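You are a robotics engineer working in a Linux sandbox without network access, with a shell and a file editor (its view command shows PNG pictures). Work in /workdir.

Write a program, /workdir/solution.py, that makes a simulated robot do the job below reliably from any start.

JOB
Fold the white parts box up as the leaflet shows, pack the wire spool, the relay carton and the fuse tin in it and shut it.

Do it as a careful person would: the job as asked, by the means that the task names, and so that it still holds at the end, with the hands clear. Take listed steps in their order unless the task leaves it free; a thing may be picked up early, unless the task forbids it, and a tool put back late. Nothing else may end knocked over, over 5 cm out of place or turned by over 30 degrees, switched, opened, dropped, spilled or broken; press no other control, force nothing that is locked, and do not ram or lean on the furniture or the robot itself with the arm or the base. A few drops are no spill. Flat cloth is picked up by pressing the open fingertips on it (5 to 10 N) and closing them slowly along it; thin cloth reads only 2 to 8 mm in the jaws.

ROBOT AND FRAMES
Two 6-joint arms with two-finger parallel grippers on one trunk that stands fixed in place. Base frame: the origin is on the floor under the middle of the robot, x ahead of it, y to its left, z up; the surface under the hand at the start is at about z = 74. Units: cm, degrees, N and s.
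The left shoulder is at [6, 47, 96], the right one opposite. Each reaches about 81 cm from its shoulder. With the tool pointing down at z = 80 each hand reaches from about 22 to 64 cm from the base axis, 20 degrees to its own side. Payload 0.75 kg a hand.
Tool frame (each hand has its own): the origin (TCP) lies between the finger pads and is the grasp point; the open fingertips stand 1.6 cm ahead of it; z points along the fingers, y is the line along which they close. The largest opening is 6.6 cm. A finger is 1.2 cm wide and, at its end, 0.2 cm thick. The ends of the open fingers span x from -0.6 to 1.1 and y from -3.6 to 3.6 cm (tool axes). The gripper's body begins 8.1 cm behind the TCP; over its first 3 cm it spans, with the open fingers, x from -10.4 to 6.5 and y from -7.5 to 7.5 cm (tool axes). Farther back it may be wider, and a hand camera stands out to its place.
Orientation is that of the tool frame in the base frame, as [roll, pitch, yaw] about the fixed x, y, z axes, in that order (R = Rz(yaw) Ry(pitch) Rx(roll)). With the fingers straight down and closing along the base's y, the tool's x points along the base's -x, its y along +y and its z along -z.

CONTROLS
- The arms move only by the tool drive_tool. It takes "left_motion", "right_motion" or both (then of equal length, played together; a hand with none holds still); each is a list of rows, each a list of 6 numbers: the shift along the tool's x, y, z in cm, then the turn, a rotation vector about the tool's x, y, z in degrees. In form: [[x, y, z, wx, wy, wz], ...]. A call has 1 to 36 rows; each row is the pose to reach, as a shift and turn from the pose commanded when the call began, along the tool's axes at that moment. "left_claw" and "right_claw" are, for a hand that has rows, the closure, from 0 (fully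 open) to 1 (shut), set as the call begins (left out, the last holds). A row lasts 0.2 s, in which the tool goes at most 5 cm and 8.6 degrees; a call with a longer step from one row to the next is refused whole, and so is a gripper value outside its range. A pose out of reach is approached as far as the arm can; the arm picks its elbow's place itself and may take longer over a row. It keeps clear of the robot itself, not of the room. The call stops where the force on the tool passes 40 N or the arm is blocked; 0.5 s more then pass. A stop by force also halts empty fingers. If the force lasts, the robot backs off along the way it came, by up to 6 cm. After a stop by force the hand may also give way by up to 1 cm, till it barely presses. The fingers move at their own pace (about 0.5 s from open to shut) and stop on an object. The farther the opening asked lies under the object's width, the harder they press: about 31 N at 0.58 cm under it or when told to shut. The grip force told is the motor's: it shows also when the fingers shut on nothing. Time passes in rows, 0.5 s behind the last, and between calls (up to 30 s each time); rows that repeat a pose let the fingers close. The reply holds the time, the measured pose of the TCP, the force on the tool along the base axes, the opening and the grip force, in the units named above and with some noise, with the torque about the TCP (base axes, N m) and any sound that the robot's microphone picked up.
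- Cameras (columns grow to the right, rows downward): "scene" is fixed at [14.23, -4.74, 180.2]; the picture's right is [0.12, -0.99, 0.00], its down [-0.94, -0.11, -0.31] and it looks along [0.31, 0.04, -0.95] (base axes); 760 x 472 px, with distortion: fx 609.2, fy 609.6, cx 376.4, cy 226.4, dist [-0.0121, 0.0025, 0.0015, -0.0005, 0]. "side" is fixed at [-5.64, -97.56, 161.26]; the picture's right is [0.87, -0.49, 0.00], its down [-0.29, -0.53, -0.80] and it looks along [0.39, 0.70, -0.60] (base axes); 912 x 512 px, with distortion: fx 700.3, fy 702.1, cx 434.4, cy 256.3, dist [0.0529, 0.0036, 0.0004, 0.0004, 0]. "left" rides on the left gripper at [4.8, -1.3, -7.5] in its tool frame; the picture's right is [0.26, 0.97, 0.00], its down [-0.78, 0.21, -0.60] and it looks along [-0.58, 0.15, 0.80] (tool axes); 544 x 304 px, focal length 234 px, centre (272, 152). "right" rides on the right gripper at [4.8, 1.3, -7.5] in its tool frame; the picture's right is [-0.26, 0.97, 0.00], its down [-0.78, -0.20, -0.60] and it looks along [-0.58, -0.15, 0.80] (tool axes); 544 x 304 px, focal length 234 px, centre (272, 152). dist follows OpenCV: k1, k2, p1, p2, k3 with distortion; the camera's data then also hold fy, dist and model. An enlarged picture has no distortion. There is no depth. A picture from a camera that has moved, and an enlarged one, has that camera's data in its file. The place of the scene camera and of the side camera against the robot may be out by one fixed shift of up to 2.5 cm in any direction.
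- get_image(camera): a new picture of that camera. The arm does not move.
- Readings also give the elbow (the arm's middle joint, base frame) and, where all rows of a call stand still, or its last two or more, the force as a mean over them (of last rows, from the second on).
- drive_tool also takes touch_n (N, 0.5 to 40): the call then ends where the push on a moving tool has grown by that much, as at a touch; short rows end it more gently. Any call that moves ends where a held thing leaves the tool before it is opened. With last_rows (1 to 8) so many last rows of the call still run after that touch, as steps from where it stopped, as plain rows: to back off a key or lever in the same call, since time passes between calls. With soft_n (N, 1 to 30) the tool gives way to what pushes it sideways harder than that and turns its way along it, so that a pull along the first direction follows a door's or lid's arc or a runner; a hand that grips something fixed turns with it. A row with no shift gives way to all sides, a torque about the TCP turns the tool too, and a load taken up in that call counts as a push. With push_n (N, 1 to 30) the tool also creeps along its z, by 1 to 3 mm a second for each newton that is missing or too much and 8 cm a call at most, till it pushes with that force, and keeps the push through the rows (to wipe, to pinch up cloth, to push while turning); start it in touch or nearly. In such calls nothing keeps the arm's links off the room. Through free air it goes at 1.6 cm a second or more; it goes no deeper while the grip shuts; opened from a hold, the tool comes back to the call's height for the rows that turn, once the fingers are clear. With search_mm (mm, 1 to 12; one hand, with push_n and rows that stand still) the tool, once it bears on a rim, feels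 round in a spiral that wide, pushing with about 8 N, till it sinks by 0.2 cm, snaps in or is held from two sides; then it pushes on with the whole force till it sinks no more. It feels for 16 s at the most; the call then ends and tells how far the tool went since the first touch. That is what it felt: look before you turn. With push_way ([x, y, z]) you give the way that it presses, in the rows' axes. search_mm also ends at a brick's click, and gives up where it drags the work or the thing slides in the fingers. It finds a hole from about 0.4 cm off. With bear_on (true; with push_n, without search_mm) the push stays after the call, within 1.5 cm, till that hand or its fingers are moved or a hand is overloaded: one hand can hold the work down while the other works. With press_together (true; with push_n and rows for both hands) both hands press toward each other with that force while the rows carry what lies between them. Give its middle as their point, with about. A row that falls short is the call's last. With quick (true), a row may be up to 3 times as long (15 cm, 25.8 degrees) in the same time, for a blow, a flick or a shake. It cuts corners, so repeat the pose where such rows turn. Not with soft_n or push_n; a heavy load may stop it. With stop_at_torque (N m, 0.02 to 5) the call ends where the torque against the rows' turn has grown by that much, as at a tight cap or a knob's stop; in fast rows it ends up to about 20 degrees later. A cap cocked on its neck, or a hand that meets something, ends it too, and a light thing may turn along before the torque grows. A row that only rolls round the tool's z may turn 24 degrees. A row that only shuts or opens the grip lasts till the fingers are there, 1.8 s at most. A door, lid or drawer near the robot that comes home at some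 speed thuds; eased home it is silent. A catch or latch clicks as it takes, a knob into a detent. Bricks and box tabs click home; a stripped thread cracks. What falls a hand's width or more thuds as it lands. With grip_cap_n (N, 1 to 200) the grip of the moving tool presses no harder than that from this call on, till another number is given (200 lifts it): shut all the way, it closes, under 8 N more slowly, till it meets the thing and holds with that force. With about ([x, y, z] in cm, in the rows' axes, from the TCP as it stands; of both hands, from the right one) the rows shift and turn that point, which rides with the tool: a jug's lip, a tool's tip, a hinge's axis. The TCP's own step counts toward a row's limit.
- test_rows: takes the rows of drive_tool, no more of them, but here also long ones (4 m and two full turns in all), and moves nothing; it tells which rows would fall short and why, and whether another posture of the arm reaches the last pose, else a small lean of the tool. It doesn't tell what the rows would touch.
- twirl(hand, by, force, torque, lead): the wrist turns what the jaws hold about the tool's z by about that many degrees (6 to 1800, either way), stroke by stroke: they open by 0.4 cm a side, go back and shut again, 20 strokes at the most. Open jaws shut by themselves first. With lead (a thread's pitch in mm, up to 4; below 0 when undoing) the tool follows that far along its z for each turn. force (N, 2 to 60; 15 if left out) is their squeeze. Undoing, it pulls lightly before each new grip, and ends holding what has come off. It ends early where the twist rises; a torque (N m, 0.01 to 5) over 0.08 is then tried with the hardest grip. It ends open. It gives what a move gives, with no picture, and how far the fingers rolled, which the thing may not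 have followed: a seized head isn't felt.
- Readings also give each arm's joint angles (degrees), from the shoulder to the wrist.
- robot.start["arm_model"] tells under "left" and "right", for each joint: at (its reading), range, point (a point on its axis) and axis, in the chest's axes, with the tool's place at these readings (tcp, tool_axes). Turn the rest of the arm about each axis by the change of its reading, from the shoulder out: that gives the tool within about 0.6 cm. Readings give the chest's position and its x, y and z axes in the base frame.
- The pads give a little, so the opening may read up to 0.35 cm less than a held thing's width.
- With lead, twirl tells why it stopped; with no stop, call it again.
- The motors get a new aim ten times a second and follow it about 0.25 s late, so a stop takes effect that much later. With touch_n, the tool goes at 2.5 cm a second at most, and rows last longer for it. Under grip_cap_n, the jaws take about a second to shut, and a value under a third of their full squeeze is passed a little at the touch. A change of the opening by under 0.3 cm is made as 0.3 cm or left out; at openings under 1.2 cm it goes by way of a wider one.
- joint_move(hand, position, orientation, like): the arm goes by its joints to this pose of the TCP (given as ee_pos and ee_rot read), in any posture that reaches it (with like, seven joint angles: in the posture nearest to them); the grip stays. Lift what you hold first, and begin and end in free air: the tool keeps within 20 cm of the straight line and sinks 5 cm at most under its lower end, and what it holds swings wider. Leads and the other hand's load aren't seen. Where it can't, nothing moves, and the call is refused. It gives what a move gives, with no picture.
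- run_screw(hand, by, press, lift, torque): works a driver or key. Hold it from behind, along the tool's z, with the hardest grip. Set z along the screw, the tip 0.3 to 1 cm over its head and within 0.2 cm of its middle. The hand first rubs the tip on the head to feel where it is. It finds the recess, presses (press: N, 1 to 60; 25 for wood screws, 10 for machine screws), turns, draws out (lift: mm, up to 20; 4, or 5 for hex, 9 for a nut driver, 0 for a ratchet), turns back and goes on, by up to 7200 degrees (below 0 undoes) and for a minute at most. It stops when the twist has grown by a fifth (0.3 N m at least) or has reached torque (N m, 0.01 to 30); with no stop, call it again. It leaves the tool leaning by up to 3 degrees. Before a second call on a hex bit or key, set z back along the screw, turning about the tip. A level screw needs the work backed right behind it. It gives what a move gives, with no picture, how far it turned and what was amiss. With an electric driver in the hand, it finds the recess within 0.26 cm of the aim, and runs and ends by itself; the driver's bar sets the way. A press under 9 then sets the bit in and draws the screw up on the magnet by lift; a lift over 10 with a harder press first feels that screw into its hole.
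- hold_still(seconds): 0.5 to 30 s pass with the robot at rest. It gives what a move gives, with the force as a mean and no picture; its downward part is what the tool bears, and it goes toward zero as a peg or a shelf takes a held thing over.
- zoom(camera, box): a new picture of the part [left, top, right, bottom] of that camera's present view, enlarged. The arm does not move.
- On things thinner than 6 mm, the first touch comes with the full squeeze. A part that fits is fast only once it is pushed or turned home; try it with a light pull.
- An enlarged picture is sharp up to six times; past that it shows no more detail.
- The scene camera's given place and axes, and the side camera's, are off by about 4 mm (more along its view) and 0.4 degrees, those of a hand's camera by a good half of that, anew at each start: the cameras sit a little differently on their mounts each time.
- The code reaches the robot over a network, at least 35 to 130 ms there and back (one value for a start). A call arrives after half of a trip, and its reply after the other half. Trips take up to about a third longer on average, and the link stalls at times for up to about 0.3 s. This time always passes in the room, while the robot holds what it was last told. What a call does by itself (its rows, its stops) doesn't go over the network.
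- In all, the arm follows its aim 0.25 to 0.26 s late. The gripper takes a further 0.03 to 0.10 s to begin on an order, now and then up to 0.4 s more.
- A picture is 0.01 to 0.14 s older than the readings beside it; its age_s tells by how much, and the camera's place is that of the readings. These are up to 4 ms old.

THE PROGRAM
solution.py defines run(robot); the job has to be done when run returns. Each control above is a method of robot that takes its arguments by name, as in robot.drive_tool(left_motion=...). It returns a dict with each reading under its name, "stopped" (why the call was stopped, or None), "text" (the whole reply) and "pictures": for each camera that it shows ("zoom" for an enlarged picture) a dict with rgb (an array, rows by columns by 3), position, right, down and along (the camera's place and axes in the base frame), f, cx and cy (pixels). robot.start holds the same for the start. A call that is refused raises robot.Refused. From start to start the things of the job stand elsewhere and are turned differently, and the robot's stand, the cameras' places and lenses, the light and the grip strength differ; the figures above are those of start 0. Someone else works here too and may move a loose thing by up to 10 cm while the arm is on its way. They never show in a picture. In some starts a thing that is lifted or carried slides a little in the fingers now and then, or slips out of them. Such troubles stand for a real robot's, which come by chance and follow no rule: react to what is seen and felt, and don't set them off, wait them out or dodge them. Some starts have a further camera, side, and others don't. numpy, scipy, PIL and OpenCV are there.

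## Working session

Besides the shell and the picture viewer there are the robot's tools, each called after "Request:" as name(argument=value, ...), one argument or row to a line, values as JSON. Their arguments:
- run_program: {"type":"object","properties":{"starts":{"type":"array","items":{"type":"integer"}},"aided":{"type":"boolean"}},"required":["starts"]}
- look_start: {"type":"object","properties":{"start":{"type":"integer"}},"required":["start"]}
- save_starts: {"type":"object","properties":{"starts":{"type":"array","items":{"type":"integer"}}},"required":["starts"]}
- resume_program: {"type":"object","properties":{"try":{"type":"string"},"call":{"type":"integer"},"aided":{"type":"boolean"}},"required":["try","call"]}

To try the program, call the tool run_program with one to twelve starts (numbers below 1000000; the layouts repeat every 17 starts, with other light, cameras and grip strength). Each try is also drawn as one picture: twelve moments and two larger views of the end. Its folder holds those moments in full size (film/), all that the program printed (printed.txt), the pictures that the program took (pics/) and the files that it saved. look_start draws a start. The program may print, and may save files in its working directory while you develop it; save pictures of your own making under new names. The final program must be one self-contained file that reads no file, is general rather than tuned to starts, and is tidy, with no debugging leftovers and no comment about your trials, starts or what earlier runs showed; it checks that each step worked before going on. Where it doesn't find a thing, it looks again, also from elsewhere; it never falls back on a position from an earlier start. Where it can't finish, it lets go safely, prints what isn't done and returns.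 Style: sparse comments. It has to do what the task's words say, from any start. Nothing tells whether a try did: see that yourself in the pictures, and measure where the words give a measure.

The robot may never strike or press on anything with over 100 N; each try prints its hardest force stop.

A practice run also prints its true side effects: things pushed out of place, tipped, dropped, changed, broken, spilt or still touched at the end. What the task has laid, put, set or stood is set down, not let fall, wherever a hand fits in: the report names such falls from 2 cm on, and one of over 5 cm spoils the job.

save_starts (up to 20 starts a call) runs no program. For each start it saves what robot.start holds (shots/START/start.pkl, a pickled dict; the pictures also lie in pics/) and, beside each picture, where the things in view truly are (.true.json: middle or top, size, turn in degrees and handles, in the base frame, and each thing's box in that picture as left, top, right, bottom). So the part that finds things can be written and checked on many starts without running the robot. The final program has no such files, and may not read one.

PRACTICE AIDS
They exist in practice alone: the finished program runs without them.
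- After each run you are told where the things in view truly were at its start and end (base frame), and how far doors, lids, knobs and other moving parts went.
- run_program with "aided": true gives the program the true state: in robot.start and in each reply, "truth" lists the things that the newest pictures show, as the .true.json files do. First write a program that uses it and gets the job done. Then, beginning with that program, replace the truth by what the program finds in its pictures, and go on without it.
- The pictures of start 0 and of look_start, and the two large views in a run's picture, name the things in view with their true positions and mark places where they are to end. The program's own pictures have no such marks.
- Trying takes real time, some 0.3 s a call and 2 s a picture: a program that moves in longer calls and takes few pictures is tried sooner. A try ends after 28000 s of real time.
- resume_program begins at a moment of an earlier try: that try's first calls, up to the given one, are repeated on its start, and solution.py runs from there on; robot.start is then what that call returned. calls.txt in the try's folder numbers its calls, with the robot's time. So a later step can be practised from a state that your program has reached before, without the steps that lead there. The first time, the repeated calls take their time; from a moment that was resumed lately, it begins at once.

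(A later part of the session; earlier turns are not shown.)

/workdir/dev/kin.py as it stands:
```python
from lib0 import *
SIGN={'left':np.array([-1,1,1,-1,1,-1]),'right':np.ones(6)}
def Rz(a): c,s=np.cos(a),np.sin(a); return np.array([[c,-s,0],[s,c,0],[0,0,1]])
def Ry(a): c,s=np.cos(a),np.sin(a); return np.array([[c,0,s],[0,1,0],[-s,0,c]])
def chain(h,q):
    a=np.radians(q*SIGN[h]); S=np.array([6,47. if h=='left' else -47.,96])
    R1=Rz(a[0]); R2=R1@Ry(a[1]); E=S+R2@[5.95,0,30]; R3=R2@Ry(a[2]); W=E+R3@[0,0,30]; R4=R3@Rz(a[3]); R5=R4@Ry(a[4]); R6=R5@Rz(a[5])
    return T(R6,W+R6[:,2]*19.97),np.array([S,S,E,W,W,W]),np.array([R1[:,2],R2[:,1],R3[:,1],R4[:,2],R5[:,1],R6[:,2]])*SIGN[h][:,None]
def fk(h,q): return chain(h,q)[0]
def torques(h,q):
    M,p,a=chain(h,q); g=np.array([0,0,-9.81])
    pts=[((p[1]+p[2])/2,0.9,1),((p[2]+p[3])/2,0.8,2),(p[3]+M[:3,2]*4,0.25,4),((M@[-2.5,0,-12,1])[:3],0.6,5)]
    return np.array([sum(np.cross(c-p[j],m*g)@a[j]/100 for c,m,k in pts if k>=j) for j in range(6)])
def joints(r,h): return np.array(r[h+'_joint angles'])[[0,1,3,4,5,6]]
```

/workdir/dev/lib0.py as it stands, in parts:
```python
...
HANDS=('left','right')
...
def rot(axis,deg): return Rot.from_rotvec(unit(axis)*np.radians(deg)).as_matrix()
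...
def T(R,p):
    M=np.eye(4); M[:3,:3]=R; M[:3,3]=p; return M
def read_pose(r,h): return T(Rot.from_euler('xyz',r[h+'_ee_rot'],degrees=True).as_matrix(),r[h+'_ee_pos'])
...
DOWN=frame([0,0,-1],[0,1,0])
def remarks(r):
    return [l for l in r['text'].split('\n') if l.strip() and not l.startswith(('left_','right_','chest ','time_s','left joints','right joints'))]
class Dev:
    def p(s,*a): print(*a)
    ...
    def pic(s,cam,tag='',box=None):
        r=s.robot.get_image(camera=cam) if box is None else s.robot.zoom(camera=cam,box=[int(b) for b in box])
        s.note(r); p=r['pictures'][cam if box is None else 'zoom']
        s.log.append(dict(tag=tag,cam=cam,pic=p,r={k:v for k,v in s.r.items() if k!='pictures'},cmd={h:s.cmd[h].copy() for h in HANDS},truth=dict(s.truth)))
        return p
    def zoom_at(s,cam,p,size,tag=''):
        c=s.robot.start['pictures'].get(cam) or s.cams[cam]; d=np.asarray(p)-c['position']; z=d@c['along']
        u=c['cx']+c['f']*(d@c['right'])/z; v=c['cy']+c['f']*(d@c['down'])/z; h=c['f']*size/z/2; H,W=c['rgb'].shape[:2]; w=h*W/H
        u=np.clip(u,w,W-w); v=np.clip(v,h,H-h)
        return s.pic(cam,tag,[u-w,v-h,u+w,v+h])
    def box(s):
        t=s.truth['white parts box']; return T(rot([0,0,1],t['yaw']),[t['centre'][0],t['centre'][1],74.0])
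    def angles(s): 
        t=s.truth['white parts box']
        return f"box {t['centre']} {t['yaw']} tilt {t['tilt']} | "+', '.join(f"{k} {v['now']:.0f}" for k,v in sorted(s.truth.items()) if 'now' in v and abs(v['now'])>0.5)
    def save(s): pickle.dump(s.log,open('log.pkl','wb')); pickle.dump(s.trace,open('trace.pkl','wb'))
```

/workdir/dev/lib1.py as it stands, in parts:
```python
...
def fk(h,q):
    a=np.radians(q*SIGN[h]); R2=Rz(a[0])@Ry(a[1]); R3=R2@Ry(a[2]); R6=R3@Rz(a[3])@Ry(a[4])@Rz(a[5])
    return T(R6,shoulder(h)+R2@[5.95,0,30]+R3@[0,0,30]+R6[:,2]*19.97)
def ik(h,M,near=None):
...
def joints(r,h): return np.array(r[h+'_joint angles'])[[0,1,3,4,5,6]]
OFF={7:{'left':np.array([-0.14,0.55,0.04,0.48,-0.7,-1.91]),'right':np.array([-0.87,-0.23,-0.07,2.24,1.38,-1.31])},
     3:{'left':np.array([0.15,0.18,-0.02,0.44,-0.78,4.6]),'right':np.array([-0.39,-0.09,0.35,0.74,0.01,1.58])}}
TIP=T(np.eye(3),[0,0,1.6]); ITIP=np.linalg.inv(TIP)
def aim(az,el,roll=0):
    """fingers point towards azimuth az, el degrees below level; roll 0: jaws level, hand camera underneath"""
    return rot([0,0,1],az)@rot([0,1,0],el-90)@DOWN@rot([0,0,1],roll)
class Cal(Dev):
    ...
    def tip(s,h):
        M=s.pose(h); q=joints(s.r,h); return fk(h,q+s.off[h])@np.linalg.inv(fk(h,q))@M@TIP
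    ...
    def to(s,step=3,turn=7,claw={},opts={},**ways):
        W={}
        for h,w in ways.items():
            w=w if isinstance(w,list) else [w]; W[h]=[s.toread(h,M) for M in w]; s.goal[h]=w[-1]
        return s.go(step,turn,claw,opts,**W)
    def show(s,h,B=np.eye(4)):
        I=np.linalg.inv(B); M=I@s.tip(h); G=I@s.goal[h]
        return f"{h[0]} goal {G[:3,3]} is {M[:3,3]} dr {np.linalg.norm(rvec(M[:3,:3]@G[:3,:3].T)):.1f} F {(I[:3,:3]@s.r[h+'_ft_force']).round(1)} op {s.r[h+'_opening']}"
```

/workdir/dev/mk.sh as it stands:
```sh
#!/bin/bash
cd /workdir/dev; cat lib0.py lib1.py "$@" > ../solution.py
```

```bash
cd /workdir; cat runs/008*/out.txt | cut -c1-200; cat > dev/t.py <<'EOF'
import sys; sys.path.insert(0,'dev')
exec(open('dev/lib0.py').read()); exec(open('dev/lib1.py').read())
from kin import chain
tr=pickle.load(open('runs/008_start7/trace.pkl','rb'))
for h in HANDS:
    E=[];Tq=[];Q=[]
    for cmd,r in tr[1:]:
        q=ik(h,read_pose(r,h),joints(r,h)); qc=ik(h,cmd[h],q); M,p,a=chain(h,q)
        tau=np.array([np.cross(M[:3,3]-p[j],r[h+'_ft_force'])@a[j]/100+a[j]@r[h+'_moment'] for j in range(6)])
        E.append(qc-q);Tq.append(tau);Q.append(qc)
    E=np.array(E);Tq=np.array(Tq);Q=np.array(Q)
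    for j in range(6):
        k=np.polyfit(np.radians(E[:,j]),Tq[:,j],1); dq=np.diff(Q[:41,j]); e=E[1:41,j]
        print(h,j,'k',k.round(2),'res',np.std(Tq[:,j]-np.polyval(k,np.radians(E[:,j]))).round(2),'free err pct',np.percentile(E[:43,j],[0,10,50,90,100]),'up',np.median(e[dq>1]).round(2),'down',np.median(e[dq<-1]).round(2))
    print(E[38:44])
EOF
python3 dev/t.py
```

```text
l goal [48. 30. 76.] is [48.36 29.84 76.46] dr 1.1 F [0.7 1.  0.9] op 0.0 | r goal [ 36. -38.  76.] is [ 36.54 -37.73  76.56] dr 0.9 F [ 0.1 -0.1  0.8] op 0.0
l goal [48. 30. 75.] is [48.3  29.84 75.45] dr 0.9 F [1.1 0.5 1.9] op 0.0 | r goal [ 36. -38.  75.] is [ 36.52 -37.69  75.5 ] dr 1.1 F [-0.2  0.   1.8] op 0.0
l goal [48.  30.  74.6] is [48.23 29.87 74.98] dr 0.8 F [-0.2  0.3  0.8] op 0.0 | r goal [ 36.  -38.   74.6] is [ 36.5  -37.67  75.14] dr 1.2 F [ 0.4 -0.3  0.4] op 0.0
l goal [48.  30.  74.4] is [48.21 29.87 74.75] dr 0.8 F [0.  1.3 1.5] op 0.0 | r goal [ 36.  -38.   74.4] is [ 36.24 -37.65  74.8 ] dr 0.8 F [-1.2 -0.9  1.6] op 0.0
l goal [48.  30.  74.2] is [48.16 29.88 74.45] dr 0.8 F [-0.4  0.7  0.9] op 0.0 | r goal [ 36.  -38.   74.2] is [ 36.24 -37.67  74.59] dr 0.8 F [-1.1  0.4  2.7] op 0.0
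l goal [48. 30. 74.] is [48.15 29.84 74.33] dr 0.9 F [-0.1 -0.2  1.6] op 0.0 | r goal [ 36. -38.  74.] is [ 36.3  -37.63  74.48] dr 1.0 F [-4.3 -4.4 11.1] op 0.0
l goal [48.  30.  73.7] is [48.12 29.83 74.04] dr 0.8 F [-1.   0.9  1.6] op 0.0 | r goal [ 36.  -38.   73.7] is [ 36.32 -37.64  74.47] dr 1.3 F [-11.3  -5.2  22.6] op 0.0
l goal [48.  30.  73.4] is [48.12 29.83 73.94] dr 0.8 F [-4.4  2.6  7.1] op 0.0 | r goal [ 36.  -38.   73.4] is [ 36.34 -37.64  74.46] dr 1.6 F [-16.4  -7.6  31.9] op 0.0
  !! 49.4 ['stops so far: 1, the hardest at 51 N', 'stopped in row 1 (right hand): the force on the tool passed its limit at 51 N (the readings are from after the stop); the commanded pose is now the 
STOP stopped in row 1 (right hand): the force on the tool passed its limit at 51 N (the readings are from after the stop); the commanded pose is now the measured one
l goal [48. 30. 73.] is [48.11 29.83 73.96] dr 0.8 F [-2.3  1.2  5.9] op 0.0 | r goal [ 36. -38.  73.] is [ 36.48 -37.71  74.51] dr 1.9 F [1.3 0.6 2.4] op 0.0
  !! 50.4 ['stops so far: 2, the hardest at 51 N', 'stopped in row 1 (right hand): the force on the tool passed its limit at 48 N (the readings are from after the stop); the commanded pose is now the 
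STOP stopped in row 1 (right hand): the force on the tool passed its limit at 48 N (the readings are from after the stop); the commanded pose is now the measured one
l goal [48.  30.  72.5] is [48.17 29.8  73.95] dr 0.7 F [-2.9  1.   6.8] op 0.0 | r goal [ 36.  -38.   72.5] is [ 36.51 -37.71  74.5 ] dr 2.7 F [-5.5 -3.4 11.3] op 0.04
  !! 51.5 ['stops so far: 3, the hardest at 51 N', 'stopped in row 1 (right hand): the force on the tool passed its limit at 49 N (the readings are from after the stop); the commanded pose is now the 
STOP stopped in row 1 (right hand): the force on the tool passed its limit at 49 N (the readings are from after the stop); the commanded pose is now the measured one
l goal [48. 30. 72.] is [48.27 29.79 73.97] dr 1.1 F [-2.2  1.1  4.7] op 0.0 | r goal [ 36. -38.  72.] is [ 36.51 -37.71  74.51] dr 2.9 F [-5.6 -4.8 11.9] op 0.04
  !! 52.5 ['stops so far: 4, the hardest at 51 N', 'stopped in row 1 (right hand): the force on the tool passed its limit at 48 N (the readings are from after the stop); the commanded pose is now the 
STOP stopped in row 1 (right hand): the force on the tool passed its limit at 48 N (the readings are from after the stop); the commanded pose is now the measured one
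l goal [49. 30. 72.] is [48.45 29.67 73.98] dr 1.0 F [ 1.  -1.3  0.1] op 0.0 | r goal [ 37. -38.  72.] is [ 36.5  -37.72  74.52] dr 2.9 F [-5.3 -2.1 10.9] op 0.04
  !! 53.5 ['stops so far: 5, the hardest at 51 N', 'stopped in row 1 (right hand): the force on the tool passed its limit at 48 N (the readings are from after the stop); the commanded pose is now the 
STOP stopped in row 1 (right hand): the force on the tool passed its limit at 48 N (the readings are from after the stop); the commanded pose is now the measured one
l goal [47. 30. 72.] is [48.48 29.68 73.99] dr 2.8 F [-1.4  1.7  6.1] op 0.0 | r goal [ 35. -38.  72.] is [ 36.52 -37.73  74.53] dr 3.6 F [-4.3 -2.7  9.5] op 0.04
  !! 54.6 ['stops so far: 6, the hardest at 51 N', 'stopped in row 1 (right hand): the force on the tool passed its limit at 46 N (the readings are from after the stop); the commanded pose is now the 
STOP stopped in row 1 (right hand): the force on the tool passed its limit at 46 N (the readings are from after the stop); the commanded pose is now the measured one
l goal [48. 31. 72.] is [48.47 29.66 73.97] dr 2.0 F [-3.9  1.   7.2] op 0.0 | r goal [ 36. -37.  72.] is [ 36.53 -37.72  74.53] dr 3.6 F [-4.7 -3.   8.7] op 0.04
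  !! 55.6 ['stops so far: 7, the hardest at 51 N', 'stopped in row 1 (right hand): the force on the tool passed its limit at 50 N (the readings are from after the stop); the commanded pose is now the 
STOP stopped in row 1 (right hand): the force on the tool passed its limit at 50 N (the readings are from after the stop); the commanded pose is now the measured one
l goal [48. 29. 72.] is [48.5  29.63 73.97] dr 1.9 F [-3.   1.2  6. ] op 0.0 | r goal [ 36. -39.  72.] is [ 36.53 -37.73  74.52] dr 3.6 F [-5.5 -2.  10.7] op 0.04
  !! 56.7 ['stops so far: 8, the hardest at 51 N', 'stopped in row 1 (right hand): the force on the tool passed its limit at 44 N (the readings are from after the stop); the commanded pose is now the 
STOP stopped in row 1 (right hand): the force on the tool passed its limit at 44 N (the readings are from after the stop); the commanded pose is now the measured one
l goal [48. 30. 73.] is [48.48 29.62 73.97] dr 1.7 F [-2.8  2.   6.6] op 0.0 | r goal [ 36. -38.  73.] is [ 36.56 -37.74  74.51] dr 3.0 F [-4.1 -3.9 10. ] op 0.04
  !! 57.6 ['stops so far: 8, the hardest at 51 N']
l goal [48. 30. 74.] is [48.19 29.85 73.96] dr 0.5 F [ 2.  -1.   0.8] op 0.0 | r goal [ 36. -38.  74.] is [ 36.51 -37.72  74.47] dr 1.2 F [-0.5  1.8 11.5] op 0.0
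  !! 58.4 ['stops so far: 8, the hardest at 51 N']
l goal [48.  30.  74.3] is [48.1  29.95 73.99] dr 0.1 F [ 2.4 -2.  -1.4] op 0.0 | r goal [ 36.  -38.   74.3] is [ 36.44 -37.74  74.47] dr 0.8 F [3.2 2.6 4. ] op 0.0
  !! 59.2 ['stops so far: 8, the hardest at 51 N']
l goal [48.  30.  74.6] is [47.98 30.   74.05] dr 0.4 F [ 2.6 -1.6 -3.2] op 0.0 | r goal [ 36.  -38.   74.6] is [ 36.26 -37.83  74.5 ] dr 0.4 F [3.3 1.2 0.6] op 0.04
  !! 60.1 ['stops so far: 8, the hardest at 51 N']
l goal [48. 30. 75.] is [47.98 29.97 74.44] dr 0.3 F [ 1.8 -0.1 -2.1] op 0.0 | r goal [ 36. -38.  75.] is [ 36.   -37.85  74.65] dr 0.5 F [ 1.1  0.6 -3.1] op 0.0
  !! 61.0 ['stops so far: 8, the hardest at 51 N']
l goal [48. 30. 76.] is [48.02 29.98 75.47] dr 0.3 F [ 1.9 -1.1 -2.3] op 0.0 | r goal [ 36. -38.  76.] is [ 35.95 -37.89  75.6 ] dr 0.7 F [ 1.4  0.6 -1.4] op 0.0
left 0 k [-34.04  -0.08] res 0.23 free err pct [-0.64 -0.45  0.02  0.34  0.52] up 0.17 down -0.48
left 1 k [-61.84  -0.36] res 0.76 free err pct [-0.97 -0.78 -0.18  0.36  0.52] up 0.35 down -0.85
left 2 k [-80.85  -0.02] res 0.38 free err pct [-0.72 -0.61  0.04  0.49  0.71] up 0.47 down -0.62
left 3 k [ 0.24 -0.01] res 0.05 free err pct [-2.4  -1.99 -1.41 -0.86 -0.25] up -1.35 down -1.54
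left 4 k [-14.3   -0.01] res 0.26 free err pct [-0.6  -0.41 -0.11  0.22  0.66] up -0.03 down -0.29
left 5 k [-0.14 -0.  ] res 0.03 free err pct [-0.    0.39  0.93  1.51  2.01] up 1.2 down 0.77
[[-0.44  0.02  0.17 -1.69 -0.13  1.13]
 [ 0.17 -0.64 -0.72 -0.95  0.11  0.72]
 [ 0.12 -0.63 -0.64 -0.61  0.01  0.35]
 [ 0.2  -0.6  -0.6  -1.01 -0.04  0.8 ]
 [ 0.18 -0.57 -0.64 -0.94  0.07  0.73]
 [ 0.22  0.39  0.32 -2.72  0.08  2.23]]
right 0 k [-38.28  -0.16] res 0.27 free err pct [-0.48 -0.41 -0.13  0.11  0.31] up 0.03 down -0.34
right 1 k [-76.09  -0.41] res 0.98 free err pct [-0.81 -0.51  0.09  0.44  0.66] up 0.45 down -0.48
right 2 k [-105.32    0.27] res 0.77 free err pct [-0.72 -0.28  0.08  0.31  0.54] up 0.26 down -0.47
right 3 k [-5.06 -0.11] res 0.12 free err pct [-1.96 -1.62 -1.25 -0.97 -0.66] up -1.03 down -1.35
right 4 k [-28.75  -0.05] res 0.33 free err pct [-1.02 -0.66 -0.3   0.01  0.24] up -0.14 down -0.41
right 5 k [-1.08  0.02] res 0.04 free err pct [0.3  0.41 0.86 1.4  1.7 ] up 1.11 down 0.56
[[-0.33  0.41  0.32 -0.97 -0.68  1.15]
 [ 0.24  0.24  0.14 -1.22 -1.02  0.91]
 [ 0.12  0.24  0.17 -1.26 -0.68  0.81]
 [ 0.1   0.23  0.17 -1.25 -0.68  0.78]
 [ 0.1   0.22  0.2  -1.24 -0.68  0.78]
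 [-0.15  0.68  0.58  0.05 -0.47 -0.73]]
```

```bash
cd /workdir/dev; sed -i "s/'left joints','right joints'))/'left joints','right joints','stops so far'))/" lib0.py; cat >> lib1.py <<'EOF'
def shift(v): return T(np.eye(3),v)
def land(d,h,M,step=0.2,n=14,start=1.0):
    """lower from start above M till the height stops following; returns the pose as read there"""
    d.to(**{h:shift([0,0,start])@M},step=1.5)
    for i in range(2): d.to(**{h:shift([*(d.goal[h]-shift([0,0,0])@d.tip(h))[:2,3]*0+(M-d.tip(h))[:2,3],-0.15])@d.goal[h]})
    z=d.tip(h)[2,3]; still=0
    for i in range(n):
        d.to(**{h:shift([0,0,-step])@d.goal[h]}); z1=d.tip(h)[2,3]
        still=still+1 if z-z1<0.04 else 0; z=z1
        if still>=2: break
    return d.tip(h)
EOF
cat > e7.py <<'EOF'
def run(robot):
    d=Cal(robot,OFF[7]); B=d.box(); BR=B[:3,:3]
    def bp(x,y,z): return (B@[x,y,z,1])[:3]
    RL=aim(-50,55); RR=aim(82,60)@rot([1,0,0],-12)
    s=1 if RR[0,1]<0 else -1
    if s*RR[2,1]>0: RR=aim(82,60)@rot([1,0,0],12)
    F=T(np.eye(3),[0,-s*3.3,0])
    d.to(left=T(RL,bp(2,-6,8)),right=T(RR,bp(14.5,4,8))@F,claw={'left':1,'right':0})
    land(d,'left',T(RL,bp(2,-6,0.4))); d.to(left=shift([0,0,-0.8])@d.goal['left']); d.p(d.show('left',B))
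    M=land(d,'right',T(RR,bp(14.4,4,0.6))@F); d.p(d.show('right',B)); d.pic('right')
    G=d.goal['right'].copy(); G[2,3]=M[2,3]-0.1
    for x in (0,0.7,1.4,2.0):
        d.to(right=shift(BR@[-x,0,0])@G,step=1); d.p(d.show('right',B))
    d.pic('right'); d.p(d.angles())
    for a in (5,10,15,20,30,45,60):
        r=5.75-2.0
        d.to(right=shift(BR@[r*np.cos(np.radians(a))-5.75,0,5*np.sin(np.radians(a))])@G,step=0.5); d.pic('right'); d.p(d.show('right',B),d.angles())
    d.zoom_at('scene',bp(12,3,2),25)
    d.save()
EOF
./mk.sh e7.py
```

```text
(no output)
```

Request:
run_program(
  starts=[7],
  aided=true,
)

```text
start 7: the program ran to its end; ended at 34 s after 43 calls; force stops 0; side effects: parcel is still touched; picture: runs/009_start7/film.png
truly, at the start (base frame, cm): white parts box middle [46.0, -1.4, 74.1], turned 172.0 degrees; wire spool middle [38.2, 43.4, 74.9], turned 162.0 degrees; white parts box inside top [45.9, -1.6, 74.3], turned 172.0 degrees; relay carton middle [58.8, -34.5, 74.9], turned 71.0 degrees; fuse tin middle [65.6, -20.0, 74.8], turned 46.0 degrees; white parts box right front ear middle [36.2, 10.3, 74.1], turned to -0.0 degrees (shut 90.0, open 0.0); white parts box right lid wing middle [32.9, -20.2, 74.1], turned to 0.0 degrees (shut 90.0, open 0.0); white parts box lid middle [43.1, -21.4, 74.1], turned to 0.0 degrees (shut 90.0, open 0.0); white parts box right side middle [34.8, 0.2, 74.1], turned to -0.0 degrees (shut 90.0, open 0.0); white parts box lid flap middle [41.8, -30.6, 74.1], turned to 0.0 degrees (shut 90.0, open 0.0); white parts box wall top middle [47.9, 11.7, 74.1], turned to -0.0 degrees (shut 90.0, open 0.0); white parts box front wall middle [47.4, 8.8, 74.1], turned to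 -0.0 degrees (shut 90.0, open 0.0); white parts box right back ear middle [33.3, -10.0, 74.1], turned to 0.0 degrees (shut 90.0, open 0.0); white parts box inner wall middle [48.3, 14.7, 74.1], turned to -0.0 degrees (shut 90.0, open 0.0); white parts box back wall middle [44.5, -11.7, 74.1], turned to -0.0 degrees (shut 90.0, open 0.0); white parts box left lid wing middle [53.2, -23.1, 74.1], turned to 0.0 degrees (shut 90.0, open 0.0)
truly, at the end (base frame, cm): white parts box middle [46.6, -2.0, 74.2], turned 172.0 degrees; wire spool middle [38.2, 43.4, 74.9], turned 162.0 degrees; white parts box inside top [46.6, -2.1, 74.3], turned 172.0 degrees; relay carton middle [58.8, -34.5, 74.9], turned 71.0 degrees; fuse tin middle [65.6, -20.0, 74.8], turned 46.0 degrees; white parts box front wall middle [48.1, 8.3, 74.1], turned to 0.0 degrees (shut 90.0, open 0.0); white parts box wall top middle [48.5, 11.2, 74.2], turned to -0.0 degrees (shut 90.0, open 0.0); white parts box right back ear middle [34.0, -10.5, 74.2], turned to 0.0 degrees (shut 90.0, open 0.0); white parts box right side middle [35.4, -0.4, 74.2], turned to 1.3 degrees (shut 90.0, open 0.0); white parts box right front ear middle [36.9, 9.8, 74.2], turned to 0.0 degrees (shut 90.0, open 0.0); white parts box inner wall middle [48.9, 14.1, 74.2], turned to -0.0 degrees (shut 90.0, open 0.0); white parts box back wall middle [45.1, -12.2, 74.2], turned to -0.0 degrees (shut 90.0, open 0.0); white parts box left front ear middle [59.2, 6.6, 74.2], turned to 0.0 degrees (shut 90.0, open 0.0); white parts box left side middle [57.8, -3.6, 74.2], turned to 0.0 degrees (shut 90.0, open 0.0); white parts box right lid wing middle [33.6, -20.8, 74.1], turned to 0.0 degrees (shut 90.0, open 0.0); white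 parts box lid middle [43.7, -21.9, 74.2], turned to 0.0 degrees (shut 90.0, open 0.0)
truly, parts that move: white parts box right front ear turns from 90 (shut) to 0 (open) degrees: -0 at the start, -0 to -0 on the way, 0 at the end; white parts box right lid wing turns from 90 (shut) to 0 (open) degrees: 0 at the start, 0 to 0 on the way, 0 at the end; white parts box lid turns from 90 (shut) to 0 (open) degrees: 0 at the start, 0 to 0 on the way, 0 at the end; white parts box right side turns from 90 (shut) to 0 (open) degrees: -0 at the start, -0 to 1.3 on the way, 1.3 at the end; white parts box lid flap turns from 90 (shut) to 0 (open) degrees: 0 at the start, 0 to 0 on the way, 0 at the end; white parts box wall top turns from 90 (shut) to 0 (open) degrees: -0 at the start, -0 to -0 on the way, -0 at the end; white parts box front wall turns from 90 (shut) to 0 (open) degrees: -0 at the start, -0 to -0 on the way, 0 at the end; white parts box right back ear turns from 90 (shut) to 0 (open) degrees: 0 at the start, 0 to 0 on the way, 0 at the end
```

```bash
cd /workdir; cat runs/009*/out.txt; python3 dev/mont.py 9 4 400 0.8 right zoom
```

```text
l goal [ 1.72 -6.45 -1.1 ] is [ 1.46 -5.78  0.42] dr 1.3 F [ 6.2 -4.5 13. ] op 0.0
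r goal [11.67  4.59  0.49] is [11.5   4.52  1.25] dr 0.3 F [ 3.6  8.8 13.2] op 6.59
r goal [11.67  4.59  1.15] is [11.52  4.51  1.26] dr 0.2 F [1.6 0.7 5.6] op 6.59
r goal [10.97  4.59  1.15] is [11.24  4.6   1.29] dr 0.6 F [2.6 1.8 1.8] op 6.59
r goal [10.27  4.59  1.15] is [10.42  4.67  1.33] dr 0.6 F [2.8 2.8 1.4] op 6.59
r goal [9.67 4.59 1.15] is [10.38  4.55  1.25] dr 1.0 F [4.7 3.8 3. ] op 6.59
box [46.5, -1.9, 74.1] 171.0 tilt 0 | 
r goal [9.66 4.59 1.59] is [10.29  4.56  1.3 ] dr 1.2 F [2.4 1.3 0.1] op 6.59 box [46.5, -1.9, 74.1] 172.0 tilt 0 | 
r goal [9.62 4.59 2.02] is [10.32  4.66  1.25] dr 1.3 F [ 1.7 -1.7 -1.1] op 6.59 box [46.5, -2.0, 74.1] 172.0 tilt 0 | 
r goal [9.55 4.59 2.45] is [10.29  4.85  1.33] dr 1.8 F [ 0.7 -0.7 -1.7] op 6.59 box [46.6, -2.0, 74.2] 172.0 tilt 0 | right side 1
r goal [9.45 4.59 2.86] is [9.78 5.03 1.78] dr 1.5 F [ 0.2  0.5 -2.2] op 6.59 box [46.6, -2.0, 74.2] 172.0 tilt 0 | right side 1
r goal [9.17 4.59 3.65] is [9.56 4.98 2.54] dr 1.5 F [ 1.   1.1 -2.7] op 6.59 box [46.6, -2.0, 74.2] 172.0 tilt 0 | right side 1
r goal [8.58 4.59 4.69] is [9.01 4.99 3.57] dr 1.5 F [ 1.1  0.6 -2.6] op 6.59 box [46.6, -2.0, 74.2] 172.0 tilt 0 | right side 1
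r goal [7.8  4.59 5.48] is [8.22 4.95 4.34] dr 1.5 F [ 1.4 -0.3 -1.5] op 6.59 box [46.6, -2.0, 74.2] 172.0 tilt 0 | right side 1
```

View /workdir/v/m.png

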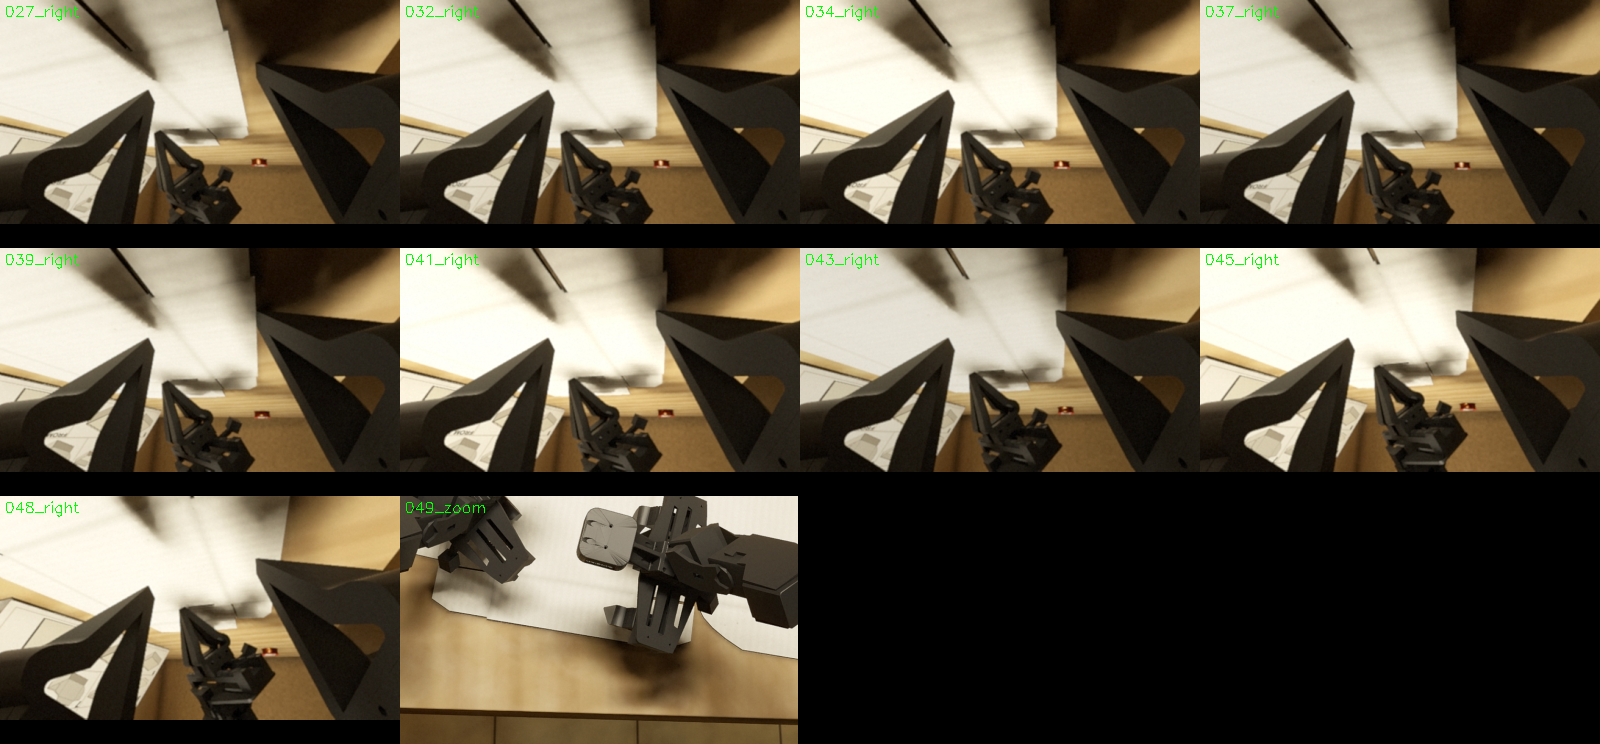

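```bash
cd /workdir; cat > dev/t.py <<'EOF'
import sys; sys.path.insert(0,'dev')
exec(open('dev/lib0.py').read()); exec(open('dev/lib1.py').read())
from kin import chain
for run,rng,h in (('008',slice(47,52),'right'),('009',slice(6,14),'left'),('009',slice(18,34),'right')):
  tr=pickle.load(open(f'runs/{run}_start7/trace.pkl','rb')); print(run,h)
  for cmd,r in tr[rng]:
        q=ik(h,read_pose(r,h),joints(r,h)); qc=ik(h,cmd[h],q); M,p,a=chain(h,q)
        tau=np.array([np.cross(M[:3,3]-p[j],r[h+'_ft_force'])@a[j]/100+a[j]@r[h+'_moment'] for j in range(6)])
        print(q.round(1),qc-q,-tau)
EOF
python3 dev/t.py
```

```text
008 right
[   6.7   18.4  139.2   57.3   18.3 -109. ] [-0.13  0.51  0.29 -0.28 -0.79 -0.21] [ 0.2   0.19 -0.39  0.02 -0.08 -0.05]
[   6.7   18.9  139.2   58.1   18.  -109.8] [-0.15  0.51  0.3   0.03 -0.74 -0.53] [-0.23  0.57 -0.13 -0.01 -0.29 -0.  ]
[   6.7   19.2  139.2   59.6   17.8 -111.4] [-0.13  0.66  0.24 -0.47 -0.76 -0.06] [ 0.95  2.25 -0.72  0.15 -0.17 -0.04]
[   6.5   19.2  139.4   61.3   17.7 -113.4] [ 0.01  1.28  0.   -0.47 -0.97  0.15] [ 0.55  4.28 -2.34  0.32 -1.15 -0.03]
[   6.4   19.3  139.6   62.9   17.7 -115.1] [ 0.17  1.9  -0.22 -0.35 -1.22  0.07] [ 0.83  5.88 -3.59  0.48 -1.6  -0.06]
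009 left
[ 46.5  41.4  94.8  14.8   9.5 -16.2] [-0.45  0.35  0.16  1.34 -0.65 -1.65] [-0.31  1.02 -0.   -0.02 -0.12  0.  ]
[ 46.5  41.7  94.8  15.4   9.2 -16.8] [-0.44  0.31  0.1   1.27 -0.56 -1.57] [-0.64  0.42 -0.27 -0.06 -0.26 -0.03]
[ 46.5  41.8  94.9  16.3   8.9 -17.9] [-0.39  0.47 -0.01  0.78 -0.55 -0.97] [-0.34  0.62  0.17 -0.04 -0.04 -0.02]
[ 46.5  41.9  94.8  16.6   8.8 -18.2] [-0.39  0.67 -0.01  1.03 -0.63 -1.22] [-0.29  1.98 -0.12 -0.   -0.24  0.01]
[ 46.5  42.   94.7  16.9   8.5 -18.3] [-0.4   0.79  0.08  1.32 -0.53 -1.6 ] [-0.2   2.73  0.03 -0.04 -0.22 -0.02]
[ 46.5  42.5  94.2  19.1   7.5 -20.7] [-0.37  1.45  0.28  1.54 -0.38 -1.73] [-0.28  5.79  1.2  -0.03  0.11  0.01]
[ 46.5  42.5  94.2  18.9   7.4 -20.4] [-0.4   1.42  0.28  1.72 -0.24 -2.01] [-1.07  4.95  0.9  -0.06 -0.05  0.01]
[ 46.5  42.5  94.2  18.9   7.4 -20.4] [-0.4   1.4   0.32  1.78 -0.26 -2.07] [-0.58  6.06  1.52 -0.06  0.25 -0.01]
009 right
[ 57.1  33.8 109.4  12.1   4.  -35.3] [ 0.11  0.4   0.3   4.04 -0.87 -3.71] [-0.74  0.03 -0.58 -0.04 -0.34 -0.02]
[ 57.1  34.1 109.4  12.    3.7 -35.3] [ 0.06  0.47  0.3   5.34 -0.87 -4.96] [-0.28  1.32 -0.18 -0.05 -0.23 -0.03]
[ 57.1  34.1 109.4  13.4   3.5 -36.6] [ 0.08  0.72  0.24  5.19 -0.88 -4.93] [ 0.13  2.77  0.18  0.03 -0.14  0.03]
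[ 57.1  34.2 109.4  13.1   3.4 -36.4] [ 0.09  1.    0.2   6.99 -1.06 -6.64] [-0.07  4.37 -0.54  0.02 -0.67  0.03]
[ 57.1  34.1 109.4  12.5   3.5 -35.5] [ 0.05  0.    0.37  3.28 -0.36 -3.21] [-0.59  2.46  0.95 -0.15  0.18 -0.12]
[ 56.6  34.2 109.1  15.8   4.1 -39.7] [-0.35  0.33 -0.14  3.61 -0.33 -3.38] [-0.76  0.4  -0.57 -0.04 -0.31 -0.03]
[ 55.6  34.5 108.4  18.2   4.6 -43. ] [-0.22  0.41 -0.21  3.91 -0.26 -3.53] [-0.67  0.   -1.11 -0.06 -0.55 -0.05]
[ 55.4  34.7 107.9  21.    5.3 -46.2] [-0.77  0.45 -0.38  2.93 -0.41 -2.71] [-1.36  0.45 -1.38 -0.05 -0.8  -0.01]
[ 55.3  34.7 107.6  19.9   5.8 -45.2] [-0.68 -0.18 -0.08  1.9  -0.35 -1.55] [-0.8  -0.35 -0.85 -0.05 -0.42 -0.03]
[ 55.3  34.7 107.5  18.4   6.2 -43.6] [-0.72 -0.78 -0.02  1.67 -0.21 -1.51] [-1.13 -0.44 -0.05 -0.09 -0.15 -0.05]
[ 55.1  34.5 107.6  17.3   6.8 -42.8] [-0.65 -1.11 -0.13  1.35 -0.17 -0.94] [-0.45 -0.76 -0.32 -0.05 -0.13 -0.03]
[ 54.5  33.9 107.5  16.    7.4 -41.6] [-0.17 -1.07 -0.13  1.6  -0.17 -1.11] [-0.03 -1.21 -0.86  0.05 -0.31  0.04]
[ 54.3  32.9 107.2  14.1   8.6 -39.9] [-0.28 -1.1  -0.13  1.92 -0.11 -1.6 ] [-0.16 -1.57 -1.31  0.03 -0.45  0.01]
[ 53.6  31.8 106.5  13.7  10.6 -39.8] [-0.28 -1.05 -0.21  1.25 -0.16 -1.16] [-0.35 -1.45 -1.14 -0.05 -0.41 -0.04]
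[ 52.6  31.3 105.4  14.2  12.3 -41. ] [-0.25 -1.1  -0.18  0.7  -0.14 -0.56] [-0.66 -0.79 -0.57 -0.06 -0.22 -0.02]
```

```bash
cd /workdir/dev; cat >> lib1.py <<'EOF'
KP=np.array([1.5,4.8,4.2,0.25,0.7,0.2]); DB=np.array([0.3,0.5,0.45,0.5,0.3,0.3])
def jac(h,q,tip=(0,0,1.6)):
    p=lambda q:(fk(h,q)@[*tip,1])[:3]
    return np.column_stack([(p(q+e*0.01)-p(q))/np.radians(0.01)/100 for e in np.eye(6)])
def lean(d,h,M,F,db=1):
    """true pose to command so that the tip at M pushes with F"""
    q=ik(h,M@ITIP,joints(d.r,h)); tau=jac(h,q).T@np.array(F,float)
    return fk(h,q+tau/KP+db*DB*np.tanh(tau/KP/0.3))@TIP
EOF
cat > e8.py <<'EOF'
def run(robot):
    d=Cal(robot,OFF[7]); B=d.box(); BR=B[:3,:3]
    def bp(x,y,z): return (B@[x,y,z,1])[:3]
    RL=aim(-50,55); RR=aim(-8,65,-90)
    s=1 if RR[2,1]<0 else -1
    F=T(np.eye(3),[0,-s*3.3,0])
    d.to(left=T(RL,bp(-1,-5,8)),right=T(RR,bp(14.5,4,8))@F,claw={'left':1,'right':0})
    d.to(left=T(RL,bp(-1,-5,0.3))); d.p(d.show('left',B))
    M=d.tip('left'); M[2,3]=74.42
    d.to(left=lean(d,'left',M,[0,0,-14])); d.p(d.show('left',B))
    M=land(d,'right',T(RR,bp(14.5,4,0.3))@F); d.p(d.show('right',B)); d.pic('right'); d.p(d.angles())
    G=M.copy()
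    for f in (2,4,6,8):
        d.to(right=lean(d,'right',G,BR@[-f,0,-1]),step=1); G[:2,3]=d.tip('right')[:2,3]; d.p(d.show('right',B))
    d.pic('right'); d.p(d.angles())
    for a in (3,6,9,12,16,20,30,45,60):
        c,s=np.cos(np.radians(a)),np.sin(np.radians(a)); f=8 if a<25 else 2
        d.to(right=lean(d,'right',shift(BR@[5.35*(c-1),0,5.35*s])@G,BR@[-f*c,0,-f*s*0.5+1]),step=0.5); d.pic('right'); d.p(d.show('right',B),d.angles())
    d.zoom_at('scene',bp(12,3,2),25)
    d.save()
EOF
./mk.sh e8.py
```

```text
(no output)
```

Request:
run_program(
  starts=[7],
  aided=true,
)

```text
start 7: the program ran to its end; ended at 30 s after 38 calls; force stops 0; side effects: parcel is still touched; picture: runs/010_start7/film.png
truly, at the start (base frame, cm): white parts box middle [46.0, -1.4, 74.1], turned 172.0 degrees; wire spool middle [38.2, 43.4, 74.9], turned 162.0 degrees; white parts box inside top [45.9, -1.6, 74.3], turned 172.0 degrees; relay carton middle [58.8, -34.5, 74.9], turned 71.0 degrees; fuse tin middle [65.6, -20.0, 74.8], turned 46.0 degrees; white parts box right front ear middle [36.2, 10.3, 74.1], turned to -0.0 degrees (shut 90.0, open 0.0); white parts box right lid wing middle [32.9, -20.2, 74.1], turned to 0.0 degrees (shut 90.0, open 0.0); white parts box lid middle [43.1, -21.4, 74.1], turned to 0.0 degrees (shut 90.0, open 0.0); white parts box right side middle [34.8, 0.2, 74.1], turned to -0.0 degrees (shut 90.0, open 0.0); white parts box lid flap middle [41.8, -30.6, 74.1], turned to 0.0 degrees (shut 90.0, open 0.0); white parts box wall top middle [47.9, 11.7, 74.1], turned to -0.0 degrees (shut 90.0, open 0.0); white parts box front wall middle [47.4, 8.8, 74.1], turned to -0.0 degrees (shut 90.0, open 0.0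); white parts box right back ear middle [33.3, -10.0, 74.1], turned to 0.0 degrees (shut 90.0, open 0.0); white parts box inner wall middle [48.3, 14.7, 74.1], turned to -0.0 degrees (shut 90.0, open 0.0); white parts box back wall middle [44.5, -11.7, 74.1], turned to -0.0 degrees (shut 90.0, open 0.0); white parts box left lid wing middle [53.2, -23.1, 74.1], turned to 0.0 degrees (shut 90.0, open 0.0)
truly, at the end (base frame, cm): white parts box middle [47.4, -0.8, 74.1], turned -179.0 degrees; wire spool middle [38.2, 43.4, 74.9], turned 162.0 degrees; white parts box inside top [47.4, -0.9, 74.3], turned -179.0 degrees; relay carton middle [58.8, -34.5, 74.9], turned 71.0 degrees; fuse tin middle [65.6, -20.0, 74.8], turned 46.0 degrees; white parts box front wall middle [47.1, 9.6, 74.2], turned to 0.1 degrees (shut 90.0, open 0.0); white parts box wall top middle [47.1, 12.5, 74.2], turned to -0.0 degrees (shut 90.0, open 0.0); white parts box right side middle [36.1, -1.0, 74.1], turned to 0.0 degrees (shut 90.0, open 0.0); white parts box right back ear middle [36.3, -11.3, 74.2], turned to 0.0 degrees (shut 90.0, open 0.0); white parts box inner wall middle [47.0, 15.5, 74.2], turned to -0.0 degrees (shut 90.0, open 0.0); white parts box back wall middle [47.6, -11.1, 74.1], turned to 0.0 degrees (shut 90.0, open 0.0); white parts box right front ear middle [35.8, 9.2, 74.2], turned to 0.0 degrees (shut 90.0, open 0.0); white parts box left front ear middle [58.4, 9.7, 74.2], turned to 0.1 degrees (shut 90.0, open 0.0); white parts box left side middle [58.7, -0.5, 74.2], turned to 0.1 degrees (shut 90.0, open 0.0); white parts box right lid wing middle [37.6, -21.5, 74.2], turned to 0.0 degrees (shut 90.0, open 0.0); white parts box lid middle [47.8, -20.9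, 74.1], turned to -0.0 degrees (shut 90.0, open 0.0)
truly, parts that move: white parts box right front ear turns from 90 (shut) to 0 (open) degrees: -0 at the start, -0 to -0 on the way, 0 at the end; white parts box right lid wing turns from 90 (shut) to 0 (open) degrees: 0 at the start, 0 to 0 on the way, 0 at the end; white parts box lid turns from 90 (shut) to 0 (open) degrees: 0 at the start, 0 to 0 on the way, -0 at the end; white parts box right side turns from 90 (shut) to 0 (open) degrees: -0 at the start, -0 to 1.1 on the way, 0 at the end; white parts box lid flap turns from 90 (shut) to 0 (open) degrees: 0 at the start, 0 to 0 on the way, 0 at the end; white parts box wall top turns from 90 (shut) to 0 (open) degrees: -0 at the start, -0 to -0 on the way, -0 at the end; white parts box front wall turns from 90 (shut) to 0 (open) degrees: -0 at the start, -0 to 0.1 on the way, 0.1 at the end; white parts box right back ear turns from 90 (shut) to 0 (open) degrees: 0 at the start, 0 to 0 on the way, 0 at the end
```

```bash
cd /workdir; cat runs/010*/out.txt; python3 dev/mont.py 10 4 400 0.8 right zoom
```

```text
l goal [-1.  -5.   0.3] is [-0.6  -4.95  0.49] dr 0.6 F [ 2.4 -2.1  1.5] op 0.0
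l goal [ 1.75 -6.61 -3.29] is [-0.46 -5.05  0.34] dr 5.6 F [-3.8  1.9 14.3] op 0.0
r goal [11.72  4.13  0.99] is [11.52  4.2   1.7 ] dr 0.6 F [ 3.8  8.2 10.2] op 6.59
box [45.8, -1.3, 74.1] 172.0 tilt 0 | 
r goal [10.45  4.64  1.66] is [11.41  4.22  1.76] dr 0.6 F [4.2 2.7 0.8] op 6.59
r goal [9.5  4.83 1.92] is [11.21  4.25  1.81] dr 1.2 F [6.3 2.9 2.2] op 6.59
r goal [8.49 5.03 2.19] is [10.65  4.4   1.93] dr 1.7 F [6.8 4.6 1. ] op 6.59
r goal [7.12 5.38 2.47] is [9.26 4.79 2.15] dr 1.8 F [7.3 3.4 1.8] op 6.59
box [47.4, -0.8, 74.1] -179.0 tilt 0 | right side 1
r goal [5.53 5.52 3.38] is [5.76 5.81 2.62] dr 1.2 F [ 0.6  0.9 -1.2] op 6.59 box [47.4, -0.8, 74.1] -179.0 tilt 0 | 
r goal [5.54 5.55 3.6 ] is [5.72 5.81 2.65] dr 1.3 F [-0.3 -0.8 -1.8] op 6.59 box [47.4, -0.8, 74.1] -179.0 tilt 0 | 
r goal [5.54 5.58 3.81] is [5.63 5.85 2.68] dr 1.3 F [-0.4 -0.3 -2.6] op 6.59 box [47.4, -0.8, 74.1] -179.0 tilt 0 | 
r goal [5.54 5.6  4.01] is [5.61 5.82 2.89] dr 1.2 F [-0.2 -2.1 -2.8] op 6.59 box [47.4, -0.8, 74.1] -179.0 tilt 0 | 
r goal [5.52 5.64 4.27] is [5.73 5.98 2.99] dr 1.5 F [ 0.  -0.1 -2.1] op 6.59 box [47.4, -0.8, 74.1] -179.0 tilt 0 | 
r goal [5.5  5.67 4.51] is [5.7  5.88 3.46] dr 1.1 F [-0.5 -0.6 -0.6] op 6.59 box [47.4, -0.8, 74.1] -179.0 tilt 0 | 
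r goal [7.38 4.97 4.86] is [7.06 5.56 3.92] dr 1.4 F [-0.2 -0.9 -1.7] op 6.59 box [47.4, -0.8, 74.1] -179.0 tilt 0 | 
r goal [6.69 4.99 5.86] is [6.9  5.4  4.73] dr 1.6 F [-0.9 -0.1 -2.3] op 6.59 box [47.4, -0.8, 74.1] -179.0 tilt 0 | 
r goal [5.81 4.98 6.59] is [6.02 5.32 5.44] dr 1.5 F [ 0.2 -0.2 -1.9] op 6.59 box [47.4, -0.8, 74.1] -179.0 tilt 0 | 
```

View /workdir/v/m.png

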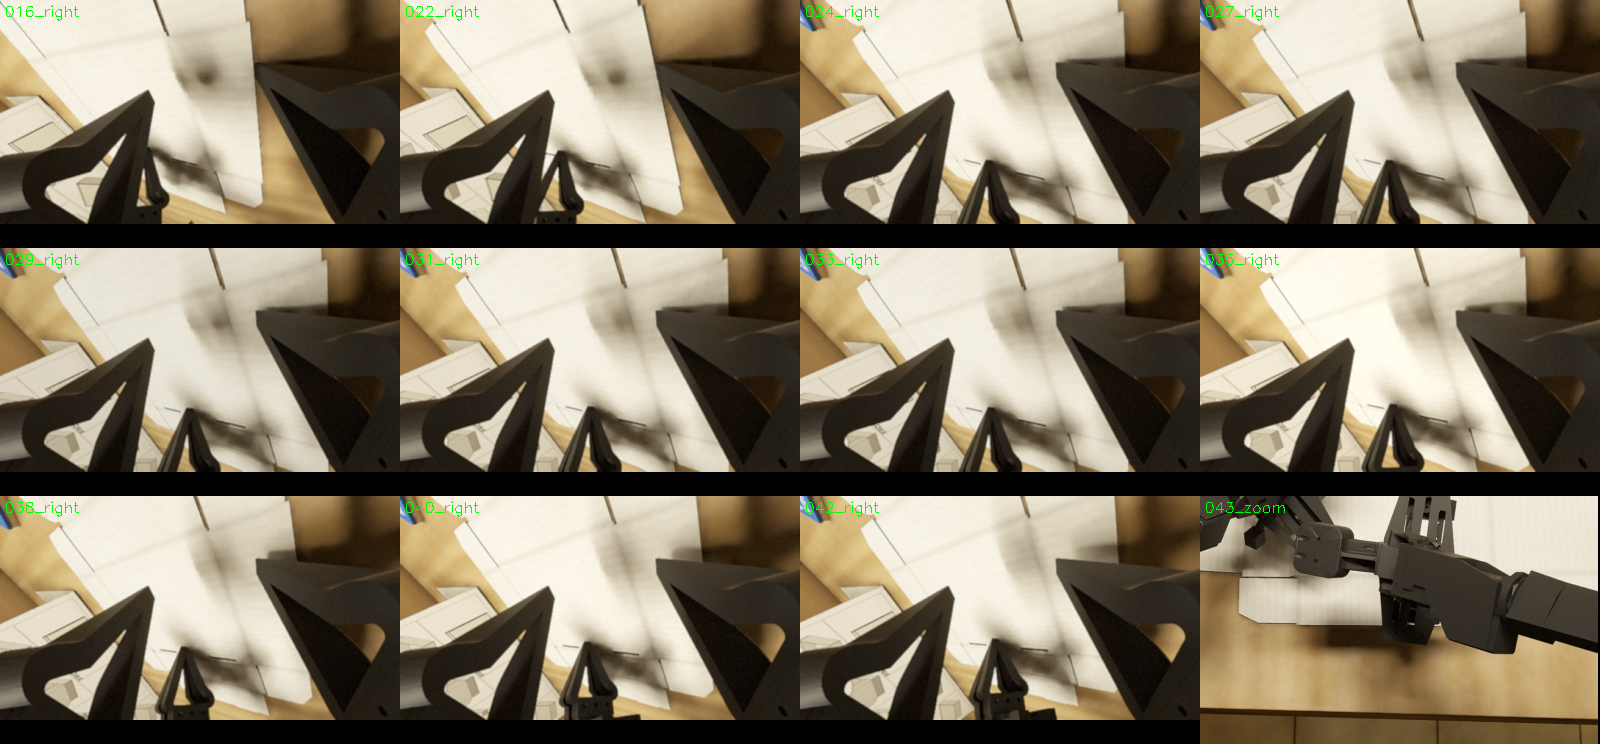

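```bash
cd /workdir/dev; cat >> lib1.py <<'EOF'
def about(p,axis,deg): R=rot(axis,deg); return T(R,p-R@p)
def tips(d,h,B=np.eye(4)):
    M=np.linalg.inv(B)@d.tip(h); w=d.r[h+'_opening']/2
    return ' '.join(str((M@[0,s*w,0,1])[:3]) for s in (1,-1))
EOF
cat > e9.py <<'EOF'
def run(robot):
    d=Cal(robot,OFF[7]); B=d.box(); BR=B[:3,:3]; h='right'
    def bp(x,y,z): return (B@[x,y,z,1])[:3]
    def sh(): d.p(tips(d,h,B),d.show(h,B),d.r[h+'_gripper_force'],d.angles())
    RR=rot(BR[:,1],2.0)@aim(82,75)
    d.to(left=T(DOWN,[33,30,100]),right=T(RR,bp(11.1,3,8)),claw={'left':1,'right':0})
    M=land(d,h,T(RR,bp(11.1,3,0.5))); d.pic(h); sh()
    A=bp(8.0,3,0.3); G=T(RR,M[:3,3]); G[:3,3]=M[:3,3]
    d.to(right=lean(d,h,G,[0,0,-12])); d.pic(h); sh()
    d.to(right=[d.goal[h]]*8,claw={h:1},opts=dict(grip_cap_n=7)); d.pic(h); sh()
    for a in (2,4,6,9,12,16,20,30,40):
        d.to(right=lean(d,h,about(A,-BR[:,1],a)@G,[0,0,-12]),turn=2); d.pic(h); sh()
    d.zoom_at('scene',bp(12,3,2),25)
    d.to(right=[d.goal[h]]*3,claw={h:0}); d.pic(h); sh()
    d.save()
EOF
./mk.sh e9.py
```

```text
(no output)
```

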